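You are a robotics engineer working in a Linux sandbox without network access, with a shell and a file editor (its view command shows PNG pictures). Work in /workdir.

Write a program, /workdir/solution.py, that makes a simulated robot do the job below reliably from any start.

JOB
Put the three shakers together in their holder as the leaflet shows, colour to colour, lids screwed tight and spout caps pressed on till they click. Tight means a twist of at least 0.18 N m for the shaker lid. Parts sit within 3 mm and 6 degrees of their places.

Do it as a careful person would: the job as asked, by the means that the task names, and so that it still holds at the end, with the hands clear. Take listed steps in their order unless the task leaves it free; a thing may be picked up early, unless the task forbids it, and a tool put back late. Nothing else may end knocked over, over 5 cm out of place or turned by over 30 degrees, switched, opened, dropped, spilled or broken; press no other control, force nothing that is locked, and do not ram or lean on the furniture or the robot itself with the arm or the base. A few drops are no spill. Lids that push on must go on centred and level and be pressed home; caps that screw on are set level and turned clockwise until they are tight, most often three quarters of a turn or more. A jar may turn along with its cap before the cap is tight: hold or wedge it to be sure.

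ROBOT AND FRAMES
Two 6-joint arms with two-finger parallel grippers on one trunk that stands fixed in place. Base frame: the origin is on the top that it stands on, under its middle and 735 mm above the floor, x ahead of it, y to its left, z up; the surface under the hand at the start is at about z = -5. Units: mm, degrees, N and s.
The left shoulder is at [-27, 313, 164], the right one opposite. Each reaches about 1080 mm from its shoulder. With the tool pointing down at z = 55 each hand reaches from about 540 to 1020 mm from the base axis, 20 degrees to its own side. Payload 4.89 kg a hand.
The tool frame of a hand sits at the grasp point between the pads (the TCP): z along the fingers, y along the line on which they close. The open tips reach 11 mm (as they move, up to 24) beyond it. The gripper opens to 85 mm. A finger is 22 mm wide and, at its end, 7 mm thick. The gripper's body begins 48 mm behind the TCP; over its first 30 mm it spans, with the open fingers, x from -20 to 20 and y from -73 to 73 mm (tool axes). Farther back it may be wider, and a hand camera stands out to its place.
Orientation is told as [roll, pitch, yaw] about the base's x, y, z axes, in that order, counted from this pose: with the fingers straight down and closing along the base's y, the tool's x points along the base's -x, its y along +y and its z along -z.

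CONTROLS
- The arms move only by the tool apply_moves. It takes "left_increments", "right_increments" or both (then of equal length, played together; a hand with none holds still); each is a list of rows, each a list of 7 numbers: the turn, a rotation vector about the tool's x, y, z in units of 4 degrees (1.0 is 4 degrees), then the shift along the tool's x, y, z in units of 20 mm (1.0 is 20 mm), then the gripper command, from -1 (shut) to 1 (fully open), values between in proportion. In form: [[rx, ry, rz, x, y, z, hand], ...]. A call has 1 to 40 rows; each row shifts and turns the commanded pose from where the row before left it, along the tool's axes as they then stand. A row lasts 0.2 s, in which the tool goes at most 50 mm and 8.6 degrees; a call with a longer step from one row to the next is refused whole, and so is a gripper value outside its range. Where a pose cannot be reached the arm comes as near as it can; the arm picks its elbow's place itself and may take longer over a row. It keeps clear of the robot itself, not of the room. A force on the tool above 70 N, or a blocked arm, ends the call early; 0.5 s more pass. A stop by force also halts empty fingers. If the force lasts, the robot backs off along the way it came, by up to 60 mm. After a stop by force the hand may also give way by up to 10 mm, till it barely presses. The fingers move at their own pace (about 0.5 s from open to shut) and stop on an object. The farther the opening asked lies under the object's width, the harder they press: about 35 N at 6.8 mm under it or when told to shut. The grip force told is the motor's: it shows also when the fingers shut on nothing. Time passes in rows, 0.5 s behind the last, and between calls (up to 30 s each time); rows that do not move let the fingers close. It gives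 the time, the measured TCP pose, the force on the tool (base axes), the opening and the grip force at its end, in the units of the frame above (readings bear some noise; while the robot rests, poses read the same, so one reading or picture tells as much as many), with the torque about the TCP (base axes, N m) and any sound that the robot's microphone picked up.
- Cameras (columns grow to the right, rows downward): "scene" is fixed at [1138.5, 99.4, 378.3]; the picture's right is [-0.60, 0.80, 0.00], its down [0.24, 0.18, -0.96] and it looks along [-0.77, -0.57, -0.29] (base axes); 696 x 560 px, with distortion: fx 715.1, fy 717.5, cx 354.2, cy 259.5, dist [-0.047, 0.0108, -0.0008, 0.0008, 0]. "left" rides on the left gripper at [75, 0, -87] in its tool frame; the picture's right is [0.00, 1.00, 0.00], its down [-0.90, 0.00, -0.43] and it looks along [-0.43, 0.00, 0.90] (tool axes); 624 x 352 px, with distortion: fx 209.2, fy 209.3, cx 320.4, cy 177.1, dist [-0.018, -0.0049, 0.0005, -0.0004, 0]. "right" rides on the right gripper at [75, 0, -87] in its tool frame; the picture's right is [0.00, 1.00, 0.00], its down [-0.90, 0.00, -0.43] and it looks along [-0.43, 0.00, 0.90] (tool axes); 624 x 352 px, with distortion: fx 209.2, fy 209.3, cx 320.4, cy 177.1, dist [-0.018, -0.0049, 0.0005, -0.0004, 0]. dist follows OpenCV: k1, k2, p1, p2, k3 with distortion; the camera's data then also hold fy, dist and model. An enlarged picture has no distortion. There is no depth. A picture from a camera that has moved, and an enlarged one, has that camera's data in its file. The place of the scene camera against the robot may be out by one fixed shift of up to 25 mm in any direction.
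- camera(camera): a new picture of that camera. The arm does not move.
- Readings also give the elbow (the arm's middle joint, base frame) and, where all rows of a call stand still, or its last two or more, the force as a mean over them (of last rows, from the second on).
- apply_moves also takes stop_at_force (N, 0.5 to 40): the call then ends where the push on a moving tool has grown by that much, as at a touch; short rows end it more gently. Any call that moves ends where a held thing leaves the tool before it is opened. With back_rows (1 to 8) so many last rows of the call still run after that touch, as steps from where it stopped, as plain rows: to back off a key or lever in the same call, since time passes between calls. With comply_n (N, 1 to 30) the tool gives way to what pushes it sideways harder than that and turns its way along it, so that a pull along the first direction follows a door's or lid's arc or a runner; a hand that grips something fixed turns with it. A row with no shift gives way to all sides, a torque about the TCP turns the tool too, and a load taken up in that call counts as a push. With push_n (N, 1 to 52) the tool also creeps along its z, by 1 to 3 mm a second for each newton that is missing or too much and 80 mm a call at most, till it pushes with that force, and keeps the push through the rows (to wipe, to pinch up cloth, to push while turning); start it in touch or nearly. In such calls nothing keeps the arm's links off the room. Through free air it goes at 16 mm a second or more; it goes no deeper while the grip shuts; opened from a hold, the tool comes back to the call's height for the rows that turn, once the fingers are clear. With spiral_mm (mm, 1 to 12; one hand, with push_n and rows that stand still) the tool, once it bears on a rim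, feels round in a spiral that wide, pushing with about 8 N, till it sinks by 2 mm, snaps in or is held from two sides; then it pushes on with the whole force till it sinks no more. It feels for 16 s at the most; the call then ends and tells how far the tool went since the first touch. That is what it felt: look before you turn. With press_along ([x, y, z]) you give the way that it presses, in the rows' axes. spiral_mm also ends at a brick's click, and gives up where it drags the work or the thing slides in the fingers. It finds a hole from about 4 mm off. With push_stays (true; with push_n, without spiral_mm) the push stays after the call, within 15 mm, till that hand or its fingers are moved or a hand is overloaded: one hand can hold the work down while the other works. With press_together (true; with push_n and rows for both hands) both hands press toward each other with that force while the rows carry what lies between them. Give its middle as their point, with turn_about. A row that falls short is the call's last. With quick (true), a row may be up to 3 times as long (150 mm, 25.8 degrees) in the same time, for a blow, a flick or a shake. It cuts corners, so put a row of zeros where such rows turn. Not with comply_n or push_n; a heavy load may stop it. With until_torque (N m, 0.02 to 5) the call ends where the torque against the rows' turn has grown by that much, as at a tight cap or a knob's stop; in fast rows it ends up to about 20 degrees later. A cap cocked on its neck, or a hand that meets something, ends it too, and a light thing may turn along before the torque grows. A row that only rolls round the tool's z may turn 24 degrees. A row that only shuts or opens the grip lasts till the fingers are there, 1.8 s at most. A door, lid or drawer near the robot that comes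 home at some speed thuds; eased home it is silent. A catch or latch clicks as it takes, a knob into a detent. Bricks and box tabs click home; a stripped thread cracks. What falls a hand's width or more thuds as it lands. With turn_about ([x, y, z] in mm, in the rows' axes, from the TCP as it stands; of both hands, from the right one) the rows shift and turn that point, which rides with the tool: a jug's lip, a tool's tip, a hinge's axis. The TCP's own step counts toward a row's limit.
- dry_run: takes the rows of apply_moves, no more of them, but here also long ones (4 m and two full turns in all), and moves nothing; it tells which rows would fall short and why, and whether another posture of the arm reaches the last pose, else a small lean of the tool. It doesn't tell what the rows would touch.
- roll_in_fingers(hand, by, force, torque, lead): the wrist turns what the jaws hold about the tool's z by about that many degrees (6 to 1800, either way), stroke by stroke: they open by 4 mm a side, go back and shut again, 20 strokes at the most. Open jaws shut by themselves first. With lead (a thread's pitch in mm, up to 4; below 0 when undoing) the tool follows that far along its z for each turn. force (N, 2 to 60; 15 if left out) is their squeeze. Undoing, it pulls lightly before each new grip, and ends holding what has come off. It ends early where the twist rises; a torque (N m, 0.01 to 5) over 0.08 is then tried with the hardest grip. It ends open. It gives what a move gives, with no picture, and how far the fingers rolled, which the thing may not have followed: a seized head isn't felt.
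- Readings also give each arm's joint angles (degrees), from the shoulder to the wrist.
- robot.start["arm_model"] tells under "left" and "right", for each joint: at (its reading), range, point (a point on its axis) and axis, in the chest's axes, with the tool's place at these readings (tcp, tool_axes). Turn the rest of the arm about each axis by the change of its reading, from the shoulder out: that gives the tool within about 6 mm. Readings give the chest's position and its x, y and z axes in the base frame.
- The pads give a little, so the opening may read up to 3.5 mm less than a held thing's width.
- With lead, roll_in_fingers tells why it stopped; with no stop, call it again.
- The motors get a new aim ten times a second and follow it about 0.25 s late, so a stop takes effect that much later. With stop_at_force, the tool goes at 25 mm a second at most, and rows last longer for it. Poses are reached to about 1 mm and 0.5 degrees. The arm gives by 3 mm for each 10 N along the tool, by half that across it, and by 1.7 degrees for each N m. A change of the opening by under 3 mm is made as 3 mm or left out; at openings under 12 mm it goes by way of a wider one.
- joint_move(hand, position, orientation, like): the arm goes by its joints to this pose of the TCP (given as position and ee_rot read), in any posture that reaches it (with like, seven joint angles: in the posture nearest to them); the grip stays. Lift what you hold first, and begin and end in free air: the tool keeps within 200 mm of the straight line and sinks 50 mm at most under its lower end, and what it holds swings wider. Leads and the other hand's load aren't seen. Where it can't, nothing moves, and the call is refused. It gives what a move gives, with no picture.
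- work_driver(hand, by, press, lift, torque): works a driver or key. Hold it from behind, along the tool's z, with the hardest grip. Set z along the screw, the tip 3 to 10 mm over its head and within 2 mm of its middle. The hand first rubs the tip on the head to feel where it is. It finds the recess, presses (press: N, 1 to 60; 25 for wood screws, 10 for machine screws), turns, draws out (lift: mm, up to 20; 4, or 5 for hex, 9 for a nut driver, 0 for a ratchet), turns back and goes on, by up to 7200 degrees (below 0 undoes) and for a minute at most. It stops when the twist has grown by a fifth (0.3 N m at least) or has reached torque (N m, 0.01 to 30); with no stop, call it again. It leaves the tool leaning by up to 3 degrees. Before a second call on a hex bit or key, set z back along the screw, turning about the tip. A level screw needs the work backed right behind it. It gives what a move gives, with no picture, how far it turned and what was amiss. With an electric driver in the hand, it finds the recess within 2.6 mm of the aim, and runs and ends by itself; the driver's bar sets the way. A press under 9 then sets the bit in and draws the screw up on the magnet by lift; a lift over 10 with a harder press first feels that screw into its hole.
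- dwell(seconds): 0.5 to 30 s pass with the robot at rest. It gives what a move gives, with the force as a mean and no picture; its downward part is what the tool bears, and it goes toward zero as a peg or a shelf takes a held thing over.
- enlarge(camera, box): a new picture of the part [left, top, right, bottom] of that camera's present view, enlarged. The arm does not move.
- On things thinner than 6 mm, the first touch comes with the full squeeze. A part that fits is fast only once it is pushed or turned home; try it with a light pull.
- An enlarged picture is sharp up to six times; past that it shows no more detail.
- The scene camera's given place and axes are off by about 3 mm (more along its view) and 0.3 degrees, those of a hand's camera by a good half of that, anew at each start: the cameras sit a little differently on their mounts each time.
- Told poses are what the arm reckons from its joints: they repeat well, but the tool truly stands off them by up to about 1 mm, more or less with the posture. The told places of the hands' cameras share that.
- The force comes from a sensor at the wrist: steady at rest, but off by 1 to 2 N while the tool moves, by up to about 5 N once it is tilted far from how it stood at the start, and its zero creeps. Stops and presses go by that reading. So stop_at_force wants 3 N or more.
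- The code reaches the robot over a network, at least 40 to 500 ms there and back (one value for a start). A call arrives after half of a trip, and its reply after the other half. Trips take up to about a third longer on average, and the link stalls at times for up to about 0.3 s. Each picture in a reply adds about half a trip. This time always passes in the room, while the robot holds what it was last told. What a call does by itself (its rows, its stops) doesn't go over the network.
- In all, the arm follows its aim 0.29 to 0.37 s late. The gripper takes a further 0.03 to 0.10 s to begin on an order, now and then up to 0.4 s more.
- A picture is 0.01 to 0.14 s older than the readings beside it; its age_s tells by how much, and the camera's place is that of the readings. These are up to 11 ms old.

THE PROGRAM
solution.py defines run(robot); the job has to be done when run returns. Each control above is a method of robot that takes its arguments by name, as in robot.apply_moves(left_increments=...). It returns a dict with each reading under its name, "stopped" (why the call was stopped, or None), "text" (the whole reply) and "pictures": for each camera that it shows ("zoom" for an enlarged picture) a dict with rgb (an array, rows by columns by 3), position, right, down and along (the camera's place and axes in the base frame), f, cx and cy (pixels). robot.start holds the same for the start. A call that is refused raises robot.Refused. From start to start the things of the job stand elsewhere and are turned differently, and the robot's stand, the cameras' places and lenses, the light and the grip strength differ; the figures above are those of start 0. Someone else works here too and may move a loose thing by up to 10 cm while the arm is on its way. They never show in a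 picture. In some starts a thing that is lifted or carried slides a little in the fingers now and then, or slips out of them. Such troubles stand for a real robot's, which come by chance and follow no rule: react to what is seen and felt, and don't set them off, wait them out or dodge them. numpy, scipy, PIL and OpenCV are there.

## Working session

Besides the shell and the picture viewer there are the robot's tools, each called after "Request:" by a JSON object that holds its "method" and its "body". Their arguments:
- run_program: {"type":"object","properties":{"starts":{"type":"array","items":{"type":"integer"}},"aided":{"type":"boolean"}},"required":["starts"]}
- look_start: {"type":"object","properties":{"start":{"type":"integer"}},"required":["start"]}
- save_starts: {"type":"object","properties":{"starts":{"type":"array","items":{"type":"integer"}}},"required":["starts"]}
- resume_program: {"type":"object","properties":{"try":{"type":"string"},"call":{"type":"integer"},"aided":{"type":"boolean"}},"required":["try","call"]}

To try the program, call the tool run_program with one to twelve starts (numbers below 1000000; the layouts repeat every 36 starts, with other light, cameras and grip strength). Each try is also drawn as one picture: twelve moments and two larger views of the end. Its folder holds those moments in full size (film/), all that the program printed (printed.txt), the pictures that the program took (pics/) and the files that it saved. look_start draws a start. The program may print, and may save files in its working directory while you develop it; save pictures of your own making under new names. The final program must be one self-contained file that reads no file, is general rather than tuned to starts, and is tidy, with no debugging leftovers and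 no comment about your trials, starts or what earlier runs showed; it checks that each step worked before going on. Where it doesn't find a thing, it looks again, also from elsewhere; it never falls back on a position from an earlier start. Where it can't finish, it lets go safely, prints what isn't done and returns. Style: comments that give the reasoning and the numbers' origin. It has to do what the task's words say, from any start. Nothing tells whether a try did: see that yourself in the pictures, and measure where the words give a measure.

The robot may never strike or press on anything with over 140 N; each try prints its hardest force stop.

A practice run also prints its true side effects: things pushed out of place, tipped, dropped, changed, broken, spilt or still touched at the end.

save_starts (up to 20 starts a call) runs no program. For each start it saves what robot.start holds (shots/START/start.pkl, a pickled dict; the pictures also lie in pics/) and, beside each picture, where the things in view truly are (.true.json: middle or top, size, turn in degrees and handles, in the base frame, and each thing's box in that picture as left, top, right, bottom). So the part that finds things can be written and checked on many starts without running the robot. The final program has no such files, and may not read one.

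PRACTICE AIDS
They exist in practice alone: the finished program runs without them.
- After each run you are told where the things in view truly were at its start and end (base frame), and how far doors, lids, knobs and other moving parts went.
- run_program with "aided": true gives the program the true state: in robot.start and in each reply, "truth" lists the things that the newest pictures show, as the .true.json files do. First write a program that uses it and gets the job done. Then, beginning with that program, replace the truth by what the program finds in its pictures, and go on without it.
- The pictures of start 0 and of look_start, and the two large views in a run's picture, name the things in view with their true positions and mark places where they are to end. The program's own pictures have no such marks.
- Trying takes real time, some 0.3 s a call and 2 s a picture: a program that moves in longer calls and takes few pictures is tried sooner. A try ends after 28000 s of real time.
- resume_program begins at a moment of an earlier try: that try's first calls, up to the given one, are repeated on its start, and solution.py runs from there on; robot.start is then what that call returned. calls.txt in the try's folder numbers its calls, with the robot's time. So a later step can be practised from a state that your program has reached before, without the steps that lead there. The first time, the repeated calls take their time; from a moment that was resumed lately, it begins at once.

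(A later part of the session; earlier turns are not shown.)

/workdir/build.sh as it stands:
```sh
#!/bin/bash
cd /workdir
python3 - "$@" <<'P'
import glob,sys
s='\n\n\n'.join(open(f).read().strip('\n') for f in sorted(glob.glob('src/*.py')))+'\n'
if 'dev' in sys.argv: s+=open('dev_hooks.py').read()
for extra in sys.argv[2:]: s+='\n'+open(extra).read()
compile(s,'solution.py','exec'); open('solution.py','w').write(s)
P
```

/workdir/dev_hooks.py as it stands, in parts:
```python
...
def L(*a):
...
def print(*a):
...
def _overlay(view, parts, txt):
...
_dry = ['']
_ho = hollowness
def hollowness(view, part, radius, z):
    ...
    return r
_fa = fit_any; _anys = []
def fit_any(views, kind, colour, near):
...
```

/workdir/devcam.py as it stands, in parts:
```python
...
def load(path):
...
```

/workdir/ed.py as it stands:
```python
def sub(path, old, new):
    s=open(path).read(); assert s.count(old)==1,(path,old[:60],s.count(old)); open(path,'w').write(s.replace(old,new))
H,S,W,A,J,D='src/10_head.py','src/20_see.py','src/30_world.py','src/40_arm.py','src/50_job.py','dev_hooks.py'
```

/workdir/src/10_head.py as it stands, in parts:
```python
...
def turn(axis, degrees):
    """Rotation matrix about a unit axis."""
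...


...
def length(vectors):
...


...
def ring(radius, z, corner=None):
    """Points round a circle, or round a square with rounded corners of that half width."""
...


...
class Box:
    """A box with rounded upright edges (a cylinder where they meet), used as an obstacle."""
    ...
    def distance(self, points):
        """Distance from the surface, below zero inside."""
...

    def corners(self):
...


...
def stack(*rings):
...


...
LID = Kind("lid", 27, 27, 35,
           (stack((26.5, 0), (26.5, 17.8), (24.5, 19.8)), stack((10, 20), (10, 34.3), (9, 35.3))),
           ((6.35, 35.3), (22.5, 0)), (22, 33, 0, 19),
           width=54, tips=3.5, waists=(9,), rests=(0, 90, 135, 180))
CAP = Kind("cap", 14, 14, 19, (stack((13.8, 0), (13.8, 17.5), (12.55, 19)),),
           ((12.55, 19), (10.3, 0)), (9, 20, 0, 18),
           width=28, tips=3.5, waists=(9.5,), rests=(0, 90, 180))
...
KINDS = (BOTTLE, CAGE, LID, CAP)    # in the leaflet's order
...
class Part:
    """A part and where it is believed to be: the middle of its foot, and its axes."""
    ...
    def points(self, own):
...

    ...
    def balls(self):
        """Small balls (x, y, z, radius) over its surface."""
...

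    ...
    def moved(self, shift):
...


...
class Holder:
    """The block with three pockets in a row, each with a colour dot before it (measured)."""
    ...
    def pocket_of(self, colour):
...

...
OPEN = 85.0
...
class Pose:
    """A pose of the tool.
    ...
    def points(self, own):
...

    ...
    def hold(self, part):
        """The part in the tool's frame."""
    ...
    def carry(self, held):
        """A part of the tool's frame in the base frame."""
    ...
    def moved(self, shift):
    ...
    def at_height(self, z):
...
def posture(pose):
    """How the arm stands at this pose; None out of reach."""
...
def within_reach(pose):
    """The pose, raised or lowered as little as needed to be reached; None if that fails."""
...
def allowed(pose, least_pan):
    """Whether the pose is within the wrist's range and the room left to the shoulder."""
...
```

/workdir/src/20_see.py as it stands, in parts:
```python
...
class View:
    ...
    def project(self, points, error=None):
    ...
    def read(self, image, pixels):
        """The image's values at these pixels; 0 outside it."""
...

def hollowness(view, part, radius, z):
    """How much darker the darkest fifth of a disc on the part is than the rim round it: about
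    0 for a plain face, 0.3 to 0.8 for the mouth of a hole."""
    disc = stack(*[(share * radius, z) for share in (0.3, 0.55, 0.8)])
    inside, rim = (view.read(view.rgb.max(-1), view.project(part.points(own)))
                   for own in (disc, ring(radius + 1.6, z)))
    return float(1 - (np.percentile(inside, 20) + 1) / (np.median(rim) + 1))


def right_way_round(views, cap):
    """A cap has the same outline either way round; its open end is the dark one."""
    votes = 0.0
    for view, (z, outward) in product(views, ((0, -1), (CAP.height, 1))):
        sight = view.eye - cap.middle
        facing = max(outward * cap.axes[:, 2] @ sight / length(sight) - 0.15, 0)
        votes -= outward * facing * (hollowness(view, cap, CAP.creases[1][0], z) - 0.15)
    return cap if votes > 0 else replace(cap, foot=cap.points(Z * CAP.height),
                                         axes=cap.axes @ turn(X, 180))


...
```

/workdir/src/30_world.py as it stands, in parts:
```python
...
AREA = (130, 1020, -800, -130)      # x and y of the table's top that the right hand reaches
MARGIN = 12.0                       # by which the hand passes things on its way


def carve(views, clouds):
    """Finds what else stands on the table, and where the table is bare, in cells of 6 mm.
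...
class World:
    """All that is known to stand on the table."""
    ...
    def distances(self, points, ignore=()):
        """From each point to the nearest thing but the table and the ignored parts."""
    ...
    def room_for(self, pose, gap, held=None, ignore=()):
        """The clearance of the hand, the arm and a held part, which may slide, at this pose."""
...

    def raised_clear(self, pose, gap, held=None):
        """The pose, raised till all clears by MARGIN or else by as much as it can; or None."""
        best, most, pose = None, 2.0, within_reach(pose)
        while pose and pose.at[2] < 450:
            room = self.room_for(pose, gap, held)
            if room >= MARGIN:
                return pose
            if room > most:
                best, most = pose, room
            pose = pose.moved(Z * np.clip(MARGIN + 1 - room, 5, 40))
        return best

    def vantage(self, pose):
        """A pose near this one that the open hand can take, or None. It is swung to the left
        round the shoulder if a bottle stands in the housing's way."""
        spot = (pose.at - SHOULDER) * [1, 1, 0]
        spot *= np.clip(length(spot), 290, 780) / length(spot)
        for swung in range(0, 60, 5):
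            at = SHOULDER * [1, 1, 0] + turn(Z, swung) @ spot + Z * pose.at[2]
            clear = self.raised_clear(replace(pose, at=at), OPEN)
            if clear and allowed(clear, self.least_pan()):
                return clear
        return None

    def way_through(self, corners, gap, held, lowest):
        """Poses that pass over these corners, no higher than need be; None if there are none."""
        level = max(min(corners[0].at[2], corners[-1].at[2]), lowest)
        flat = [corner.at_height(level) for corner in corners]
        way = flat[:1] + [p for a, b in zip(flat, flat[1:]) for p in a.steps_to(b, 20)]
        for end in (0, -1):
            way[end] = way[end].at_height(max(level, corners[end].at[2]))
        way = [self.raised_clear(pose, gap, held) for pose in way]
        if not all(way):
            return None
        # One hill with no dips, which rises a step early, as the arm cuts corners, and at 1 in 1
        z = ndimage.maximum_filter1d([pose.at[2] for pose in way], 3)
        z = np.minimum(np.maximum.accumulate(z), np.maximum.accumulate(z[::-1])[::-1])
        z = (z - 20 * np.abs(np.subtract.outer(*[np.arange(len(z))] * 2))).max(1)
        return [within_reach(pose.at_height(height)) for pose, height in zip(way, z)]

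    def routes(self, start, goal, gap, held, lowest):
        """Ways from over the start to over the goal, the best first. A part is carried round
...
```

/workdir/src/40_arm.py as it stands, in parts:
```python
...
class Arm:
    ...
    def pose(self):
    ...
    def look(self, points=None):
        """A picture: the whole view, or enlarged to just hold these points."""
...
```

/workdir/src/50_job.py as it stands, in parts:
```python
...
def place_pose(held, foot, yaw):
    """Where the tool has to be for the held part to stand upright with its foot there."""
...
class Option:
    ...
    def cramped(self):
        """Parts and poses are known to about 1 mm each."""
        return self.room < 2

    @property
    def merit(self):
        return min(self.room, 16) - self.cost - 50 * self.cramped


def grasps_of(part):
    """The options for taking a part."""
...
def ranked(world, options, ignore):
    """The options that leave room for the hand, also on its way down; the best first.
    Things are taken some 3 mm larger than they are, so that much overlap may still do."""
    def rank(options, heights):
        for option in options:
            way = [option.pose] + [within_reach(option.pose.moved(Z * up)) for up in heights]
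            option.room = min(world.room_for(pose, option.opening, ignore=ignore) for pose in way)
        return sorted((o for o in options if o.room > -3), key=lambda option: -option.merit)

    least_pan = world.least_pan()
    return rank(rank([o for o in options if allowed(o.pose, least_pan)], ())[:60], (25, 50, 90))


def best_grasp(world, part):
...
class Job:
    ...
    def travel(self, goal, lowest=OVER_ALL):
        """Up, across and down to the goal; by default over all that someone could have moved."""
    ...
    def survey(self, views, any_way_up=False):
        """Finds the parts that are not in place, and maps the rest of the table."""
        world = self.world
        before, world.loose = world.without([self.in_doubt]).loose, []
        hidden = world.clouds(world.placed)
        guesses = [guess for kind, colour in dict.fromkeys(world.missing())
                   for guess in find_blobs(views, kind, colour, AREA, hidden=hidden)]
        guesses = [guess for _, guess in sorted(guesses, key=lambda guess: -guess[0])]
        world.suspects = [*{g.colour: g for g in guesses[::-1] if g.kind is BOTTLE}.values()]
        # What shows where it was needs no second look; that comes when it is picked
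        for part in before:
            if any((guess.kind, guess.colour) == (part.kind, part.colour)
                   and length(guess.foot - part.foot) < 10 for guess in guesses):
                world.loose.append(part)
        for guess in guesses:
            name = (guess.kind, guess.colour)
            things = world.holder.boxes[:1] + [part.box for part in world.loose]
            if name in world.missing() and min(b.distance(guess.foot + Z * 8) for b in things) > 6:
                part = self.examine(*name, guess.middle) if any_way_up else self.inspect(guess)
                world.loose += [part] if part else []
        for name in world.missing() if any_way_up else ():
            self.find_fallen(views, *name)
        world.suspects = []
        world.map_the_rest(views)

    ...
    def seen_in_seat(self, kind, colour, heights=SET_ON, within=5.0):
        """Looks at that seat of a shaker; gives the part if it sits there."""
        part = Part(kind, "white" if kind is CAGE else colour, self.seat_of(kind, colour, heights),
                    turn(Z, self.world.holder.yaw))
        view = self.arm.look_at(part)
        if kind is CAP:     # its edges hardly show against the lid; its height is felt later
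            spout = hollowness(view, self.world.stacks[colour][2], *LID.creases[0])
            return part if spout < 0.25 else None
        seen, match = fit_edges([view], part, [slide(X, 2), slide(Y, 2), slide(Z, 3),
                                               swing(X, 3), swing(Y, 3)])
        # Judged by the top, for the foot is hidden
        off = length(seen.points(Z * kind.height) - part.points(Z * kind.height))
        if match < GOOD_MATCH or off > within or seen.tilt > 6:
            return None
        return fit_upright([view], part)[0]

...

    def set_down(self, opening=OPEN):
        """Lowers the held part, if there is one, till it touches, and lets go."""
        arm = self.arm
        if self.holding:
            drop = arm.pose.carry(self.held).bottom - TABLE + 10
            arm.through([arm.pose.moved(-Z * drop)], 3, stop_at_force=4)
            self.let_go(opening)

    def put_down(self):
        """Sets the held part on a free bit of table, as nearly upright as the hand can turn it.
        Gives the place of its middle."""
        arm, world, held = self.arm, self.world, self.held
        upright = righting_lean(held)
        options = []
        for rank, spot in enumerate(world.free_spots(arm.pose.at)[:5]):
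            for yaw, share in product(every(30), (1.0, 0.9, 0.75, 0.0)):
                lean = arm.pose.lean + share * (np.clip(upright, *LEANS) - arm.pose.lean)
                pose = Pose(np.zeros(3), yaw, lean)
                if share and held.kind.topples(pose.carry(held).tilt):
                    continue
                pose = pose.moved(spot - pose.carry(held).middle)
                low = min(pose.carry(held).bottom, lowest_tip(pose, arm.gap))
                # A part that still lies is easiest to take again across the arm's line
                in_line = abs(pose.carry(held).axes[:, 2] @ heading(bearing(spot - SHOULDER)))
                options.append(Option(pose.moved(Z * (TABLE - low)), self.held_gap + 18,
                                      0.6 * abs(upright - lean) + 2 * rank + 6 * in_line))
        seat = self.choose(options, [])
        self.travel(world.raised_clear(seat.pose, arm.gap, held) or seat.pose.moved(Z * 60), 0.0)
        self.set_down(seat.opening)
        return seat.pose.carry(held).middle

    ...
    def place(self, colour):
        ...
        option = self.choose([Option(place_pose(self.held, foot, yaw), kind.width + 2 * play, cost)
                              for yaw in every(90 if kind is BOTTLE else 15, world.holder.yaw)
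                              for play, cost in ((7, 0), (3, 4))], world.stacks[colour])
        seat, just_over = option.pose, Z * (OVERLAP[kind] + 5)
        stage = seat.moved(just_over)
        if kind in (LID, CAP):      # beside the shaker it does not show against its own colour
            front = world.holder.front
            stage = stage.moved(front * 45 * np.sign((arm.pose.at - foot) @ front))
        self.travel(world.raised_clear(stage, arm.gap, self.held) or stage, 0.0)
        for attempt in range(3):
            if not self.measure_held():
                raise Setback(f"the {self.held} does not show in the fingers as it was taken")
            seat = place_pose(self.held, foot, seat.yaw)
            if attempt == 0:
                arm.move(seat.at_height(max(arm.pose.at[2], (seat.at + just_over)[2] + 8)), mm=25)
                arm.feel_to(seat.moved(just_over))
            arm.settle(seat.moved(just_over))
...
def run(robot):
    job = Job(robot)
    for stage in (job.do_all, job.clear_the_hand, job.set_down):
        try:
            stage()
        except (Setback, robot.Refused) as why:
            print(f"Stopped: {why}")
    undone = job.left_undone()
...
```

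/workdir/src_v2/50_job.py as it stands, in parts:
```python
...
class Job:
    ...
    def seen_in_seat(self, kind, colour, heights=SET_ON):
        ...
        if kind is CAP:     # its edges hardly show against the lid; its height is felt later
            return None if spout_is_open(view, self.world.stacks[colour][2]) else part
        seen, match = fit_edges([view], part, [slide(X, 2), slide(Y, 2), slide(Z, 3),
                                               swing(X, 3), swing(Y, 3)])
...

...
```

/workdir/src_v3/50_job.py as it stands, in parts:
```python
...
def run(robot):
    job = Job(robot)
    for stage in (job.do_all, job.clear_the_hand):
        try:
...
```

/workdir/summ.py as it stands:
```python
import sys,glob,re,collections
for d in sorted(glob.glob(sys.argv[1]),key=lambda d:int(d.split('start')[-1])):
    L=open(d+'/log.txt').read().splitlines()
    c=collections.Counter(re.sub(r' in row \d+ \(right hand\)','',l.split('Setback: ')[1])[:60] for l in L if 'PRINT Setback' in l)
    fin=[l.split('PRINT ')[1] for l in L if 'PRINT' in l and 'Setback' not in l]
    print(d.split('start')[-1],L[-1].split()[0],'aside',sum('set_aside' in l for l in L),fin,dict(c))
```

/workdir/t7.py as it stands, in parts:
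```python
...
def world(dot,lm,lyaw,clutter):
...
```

```bash
cd /workdir; python3 summ.py 'runs/023*' | sed "s/\['All three shakers are put together.'\]/OK/" | cut -c1-300; n=$(grep -n "SETBACK" runs/023_start99/log.txt | head -1 | cut -d: -f1); tail -n +$((n-8)) runs/023_start99/log.txt | grep -v "seen_in_seat" | cut -c1-200 | uniq -f1| head -32; grep -h "spout\[" runs/023*/log.txt | awk '{print $3, $5}' | sort -n | awk '{if($1<.25){a=$1;b=$2>b?$2:b}else if(!c){c=$1;d=$2}} END{print "capped max",a,b,"open min",c,d,NR}'
```

```text
74 869.9 aside 1 OK {'the blue lid is not where it was': 1}
75 1101.4 aside 2 OK {'the white cage is not where it was': 1}
82 885.7 aside 1 OK {}
83 740.2 aside 0 OK {}
84 876.8 aside 2 OK {}
95 808.1 aside 1 OK {}
98 1106.6 aside 2 OK {'the cap does not show in its seat': 1, 'a move was stopped: the held thing left the tool': 1}
99 352.6 aside 1 ['Stopped: there is no clear way', 'Not done: red shaker: cage, lid, cap; green shaker: bottle, cage, lid, cap; blue shaker: cage, lid, cap'] {'there is no clear way': 21}
100 968.6 aside 1 OK {'the blue cap is not where it was': 1}
101 827.5 aside 0 OK {'the red bottle has slipped': 1}
102 905.9 aside 1 OK {'the blue bottle has slipped': 1}
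103 1100.8 aside 3 OK {'a move was stopped: the held thing left the tool': 2}
 279.0     mv 8 stop_a=6 [ 888.1 -585.9  147. ] [ 9.3  9.6 -0.1] F [0.1, 0.1, -0.4] Tz -0.02 gap 60.0 
 279.0   see[45] measure green bottle foot [ 887.8 -586.9   -5. ] d [0.4 0.  0. ] tilt 0.0 m 0.91
 284.4     mv 14 stop_a=6 [ 889.8 -586.6   84.6] [ 8.8 10.1 -0.2] F [0.2, -0.1, -0.1] Tz -0.01 gap 60.0 
 284.4   see[46] measure green bottle foot [ 887.2 -586.8   -5. ] d [-0.6  0.1  0. ] tilt 0.0 m 0.84
 287.9     mv 1  [ 889.6 -586.4   85.8] [ 8.8  9.6 -0.1] F [-0.5, 0.0, 0.2] Tz -0.01 gap 52.4 
 287.9   see[47] pick green bottle foot [ 887.2 -587.4   -5. ] d [-0.  -0.6  0. ] tilt 0.0 m 0.82
 287.9 place green
 287.9   chose [ 617.8 -547.8   91.8] [0.2 9.6 0. ] 66 room 19.9 cost 0.1
 287.9 SETBACK in place there is no clear way
 287.9   dry: 
 287.9   dumped 47
 287.9 PRINT Setback: there is no clear way
 287.9 recover
 287.9 put_down
 287.9   chose [ 548.5 -333.4   85.8] [0.  9.6 0. ] 70.4 room 72.2 cost 0.1
 287.9 SETBACK in put_down there is no clear way
 287.9   dry: 
 287.9   dumped 47
 287.9 PRINT Setback: there is no clear way
 287.9 recover
 287.9 put_down
 287.9   chose [ 548.5 -333.4   85.8] [0.  9.6 0. ] 70.4 room 72.2 cost 0.1
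 287.9 SETBACK in put_down there is no clear way
 287.9   dry: 
 287.9   dumped 47
 287.9 PRINT Setback: there is no clear way
 287.9 recover
 287.9 put_down
 287.9   chose [ 548.5 -333.4   85.8] [0.  9.6 0. ] 70.4 room 72.2 cost 0.1
 287.9 SETBACK in put_down there is no clear way
 287.9   dry: 
 287.9   dumped 47
capped max 0.22 0.14 open min 0.30 0.01 108
```

```bash
cd /workdir; grep -h "spout\[" runs/023*/log.txt | awk '{print $3, $5}' | sort -n | awk '$1>.12 && $1<.62' | tr '\n' ';'; echo; cat > wl.py <<'E'
from devview import *
import pickle
KN={k.name:k for k in KINDS}
def loadw(f):
    d=pickle.load(open(f,'rb')); dec=lambda e: Part(KN[e[0]],e[1],e[2],e[3])
    w=World(Holder(**d['holder']),None); w.leaflet=[Box(**b) for b in d['leaflet']]; w.loose=[dec(e) for e in d['loose']]
    w.stacks={c:[dec(e) for e in s] for c,s in d['stacks'].items()}; w.clutter=cKDTree(d['clutter'])
    return w,Pose(*d['pose']),d['held'] and dec(d['held'])
np.set_printoptions(precision=1,suppress=True)
E
cat > t13.py <<'E'
from wl import *
w,p,h=loadw('runs/023_start99/world47.pkl')
for z in range(85,260,15):
    q=p.at_height(z); print(z,posture(q) is not None, round(w.room_for(q,52,h),1), round(w.room_for(q,52,None),1), round(w.distances(q.carry(h).balls[:,:3]).min(),1))
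c=w.clutter.data; n=c[length((c-p.at)[:,:2])<75]; print(len(n),n.min(0),n.max(0))
print(w.leaflet[0].corners()[[0,4]], w.leaflet[0].distance(p.carry(h).balls[:,:3]).min(), w.leaflet[1].distance(p.carry(h).balls[:,:3]).min())
E
python3 t13.py
```

```text
0.13 0.04;0.13 0.05;0.14 0.03;0.14 0.03;0.14 0.11;0.17 0.03;0.17 0.05;0.18 0.04;0.18 0.04;0.21 0.14;0.22 0.00;0.30 0.01;0.58 0.47;0.60 0.47;0.61 0.45;0.61 0.48;0.61 0.49;0.61 0.49;0.61 0.50;
85 True -34.8 -1.0 24.8
100 True -19.8 1.8 24.8
115 True -4.8 5.4 24.8
130 False -inf -inf 24.8
145 False -inf -inf 24.8
160 False -inf -inf 24.8
175 False -inf -inf 24.8
190 False -inf -inf 24.8
205 False -inf -inf 25.1
220 False -inf -inf 24.8
235 False -inf -inf 28.0
250 False -inf -inf 35.6
341 [ 862. -590.    0.] [ 964. -518.  160.]
[[ 433.4 -689.    -6.4]
 [ 853.3 -678.6   -6.4]] 63.032032075488 63.980905488207114
```

```bash
cd /workdir; python3 - <<'E'
from ed import *
s=open(W).read()
i=s.index("    def raised_clear("); j=s.index("    def vantage(")
s=s[:i]+'''    def raised(self, pose, gap, held=None):
        """The pose, raised till all clears by MARGIN or else by as much as it can; and the room
        that there is then."""
        best, most, trial = pose, -np.inf, within_reach(pose)
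        while trial and trial.at[2] < 450 and most < MARGIN:
            room = self.room_for(trial, gap, held)
            if room > most:
                best, most = trial, room
            trial = trial.moved(Z * np.clip(MARGIN + 1 - room, 5, 40))
        return best, most

'''+s[j:]
open(W,'w').write(s)
sub(W,'''            clear = self.raised_clear(replace(pose, at=at), OPEN)
            if clear and allowed''','''            clear, room = self.raised(replace(pose, at=at), OPEN)
            if room > CRAMPED and allowed''')
sub(W,'''        way = [self.raised_clear(pose, gap, held) for pose in way]
        if not all(way):
            return None
''','''        way, rooms = zip(*(self.raised(pose, gap, held) for pose in way))
        # It may be as tight on the way as at its ends, or there would be no leaving a corner
        if min(rooms) < np.clip(min(rooms[0], rooms[-1]) - 1, OVERLAP_AT_MOST - 1, CRAMPED):
            return None
''')
sub(W,'''MARGIN = 12.0                       # by which the hand passes things on its way
''','''MARGIN = 12.0                       # by which the hand passes things on its way
CRAMPED = 2.0                       # things and poses are known to about 1 mm each
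NO_ROOM = -3.0                      # the boxes and balls overstate things by about that much
''')
sub(W,"OVERLAP_AT_MOST","NO_ROOM")
sub(J,'''        """Parts and poses are known to about 1 mm each."""
        return self.room < 2
''','''        return self.room < CRAMPED
''')
sub(J,'''    """The options that leave room for the hand, also on its way down; the best first.
    Things are taken some 3 mm larger than they are, so that much overlap may still do."""
    def rank(options, heights):
        for option in options:
            way = [option.pose] + [within_reach(option.pose.moved(Z * up)) for up in heights]
            option.room = min(world.room_for(pose, option.opening, ignore=ignore) for pose in way)
        return sorted((o for o in options if o.room > -3), key=lambda option: -option.merit)

    least_pan = world.least_pan()
    return rank(rank([o for o in options if allowed(o.pose, least_pan)], ())[:60], (25, 50, 90))
''','''    """The options that leave room for the hand, also on its way down; the best first."""
    def rank(options, heights):
        for option in options:
            option.room = min(world.room_for(option.pose.moved(Z * up), option.opening, None, ignore)
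                              for up in heights)
        return sorted((o for o in options if o.room > NO_ROOM), key=lambda option: -option.merit)

    least_pan = world.least_pan()
    options = [o for o in options if allowed(o.pose, least_pan) and posture(o.pose.moved(Z * 80))]
    return rank(rank(options, [0])[:80], [0, 25, 50, 80])
''')
sub(J,"self.travel(world.raised_clear(seat.pose, arm.gap, held) or seat.pose.moved(Z * 60), 0.0)","self.travel(world.raised(seat.pose, arm.gap, held)[0], 0.0)")
sub(J,"self.travel(world.raised_clear(stage, arm.gap, self.held) or stage, 0.0)","self.travel(world.raised(stage, arm.gap, self.held)[0], 0.0)")
sub(J,'''        if self.holding:
            self.put_down()
''','''        try:
            if self.holding:
                self.put_down()
        except Setback:     # with nowhere to take it, it is set down where it is
            self.set_down(self.held_gap + 18)
''')
sub(J,"def set_down(self, opening=OPEN):","def set_down(self, opening):")
sub(J,"(job.do_all, job.clear_the_hand, job.set_down)","(job.do_all, job.clear_the_hand)")
# spout: rim against the ring just inside it
s=open(S).read(); i=s.index("def hollowness("); j=s.index("def right_way_round(")
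s=s[:i]+'''def lightness(view, part, own):
    return view.read(view.rgb.max(-1), view.project(part.points(own))) + 1


def spout_is_open(view, lid):
    """Just inside the spout's mouth it is half as light as on its rim; a cap is even."""
    radius, z = LID.creases[0]
    inside, rim = (lightness(view, lid, ring(radius + step, z)) for step in (-1.6, 1.6))
    return np.median(inside / rim) < 0.72


'''+s[j:]
s=s.replace('''        votes -= outward * facing * (hollowness(view, cap, CAP.creases[1][0], z) - 0.15)
''','''        # The darkest fifth of that end against its rim: near 1 if plain, 0.2 to 0.7 if hollow
        inside = lightness(view, cap, stack((3, z), (5.5, z), (8, z)))
        darkest = np.percentile(inside, 20) / np.median(lightness(view, cap, ring(12, z)))
        votes += outward * facing * (darkest - 0.85)
''')
open(S,'w').write(s)
sub(J,'''            spout = hollowness(view, self.world.stacks[colour][2], *LID.creases[0])
            return part if spout < 0.25 else None
''','''            return None if spout_is_open(view, self.world.stacks[colour][2]) else part
''')
s=open(D).read(); i=s.index("_ho = hollowness"); j=s.index("_fa = fit_any")
s=s[:i]+'''_ho = spout_is_open
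def spout_is_open(view, lid):
    inside, rim = (lightness(view, lid, ring(6.35 + step, 35.3)) for step in (-1.6, 1.6))
    L('  spout[%d] %.2f' % (_overlay(view, [], 'spout'), np.median(inside / rim)))
    return _ho(view, lid)
'''+s[j:]
open(D,'w').write(s)
E
grep -n "raised_clear\|hollowness" src/*.py; awk 'length>100{print FILENAME": "FNR}' src/*.py
cat > t13.py <<'E'
from wl import *
w,p,h=loadw('runs/023_start99/world47.pkl')
b=p.carry(h); b.axes=turn(Z,8); b.foot[2]=-5; w.loose.append(b)
for o in ranked(w,grasps_of(b),[b])[:4]: print(o.pose.angles,o.opening,round(o.room,1),round(o.cost,1))
o=best_grasp(w,b); w.loose.remove(b); held=o.pose.hold(b)
goal=w.raised(place_pose(held,w.holder.pocket_of('green'),90*round(o.pose.yaw/90)).moved(Z*35),52,held); print(goal)
for way in list(w.routes(o.pose,goal[0],52,held,0.))[:2]: print([int(q.at[2]) for q in way],[int(w.room_for(q,52,held)) for q in way])
c=w.clutter.data; im=np.full((300,400,3),255,np.uint8)
for x,y,z in c[np.argsort(c[:,2])]: cv2.rectangle(im,(int(x-720)-3,int(-400-y)-3),(int(x-720)+3,int(-400-y)+3),(int(255-z*1.3),0,int(z*1.3)),-1)
for q in w.loose+[b]: cv2.circle(im,(int(q.foot[0]-720),int(-400-q.foot[1])),int(q.kind.radius),(0,160,0),2)
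cv2.imwrite('view/a.png',im)
E
python3 t13.py
```

```text
src/50_job.py: 104
[-172.   32.    0.] 60 -1.2 16.8
[-172.   40.    0.] 60 1.3 20.0
[-172.   40.    0.] 70 -2.8 16.0
[  8. -32.   0.] 60 -1.2 19.8
(Pose(at=array([ 609.2, -548.4,  169.3]), yaw=-180, lean=31.999999999999993, roll=0.0), 13.000000000000007)
[160, 160, 160, 160, 160, 163, 169, 169, 169, 169, 174, 194, 214, 234, 254, 254, 254, 234, 214] [14, 23, 30, 40, 40, 24, 16, 15, 17, 19, 26, 34, 39, 24, 16, 13, 18, 25, 33]
[160, 160, 179, 199, 219, 239, 259, 259, 259, 259, 259, 260, 260, 260, 240] [14, 16, 20, 24, 34, 31, 18, 13, 13, 13, 12, 14, 14, 21, 33]
```

View /workdir/view/a.png

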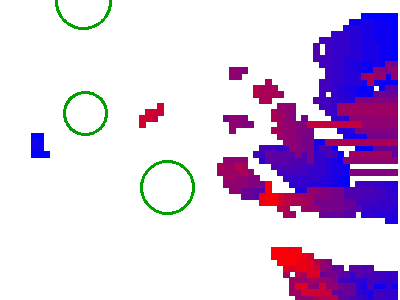

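```bash
cd /workdir; python3 - <<'E'
from ed import *
sub(J,'''            option.room = min(world.room_for(option.pose.moved(Z * up), option.opening, None, ignore)
                              for up in heights)
''','''            option.room = min(world.room_for(option.pose.moved(Z * up), option.opening,
                                             ignore=ignore) for up in heights)
''')
sub(J,"return min(self.room, 16) - self.cost - 50 * self.cramped","return min(self.room, 16) - self.cost - self.cramped * (50 - 3 * self.room)")
sub(J,'''                world.loose += [part] if part else []
''','''                world.loose += [part] if part else []
                views = views + [self.arm.look()]       # each further view sharpens the map
''')
E
./build.sh dev; awk 'length>100{print FILENAME": "FNR}' src/*.py
```

```text
(no output)
```

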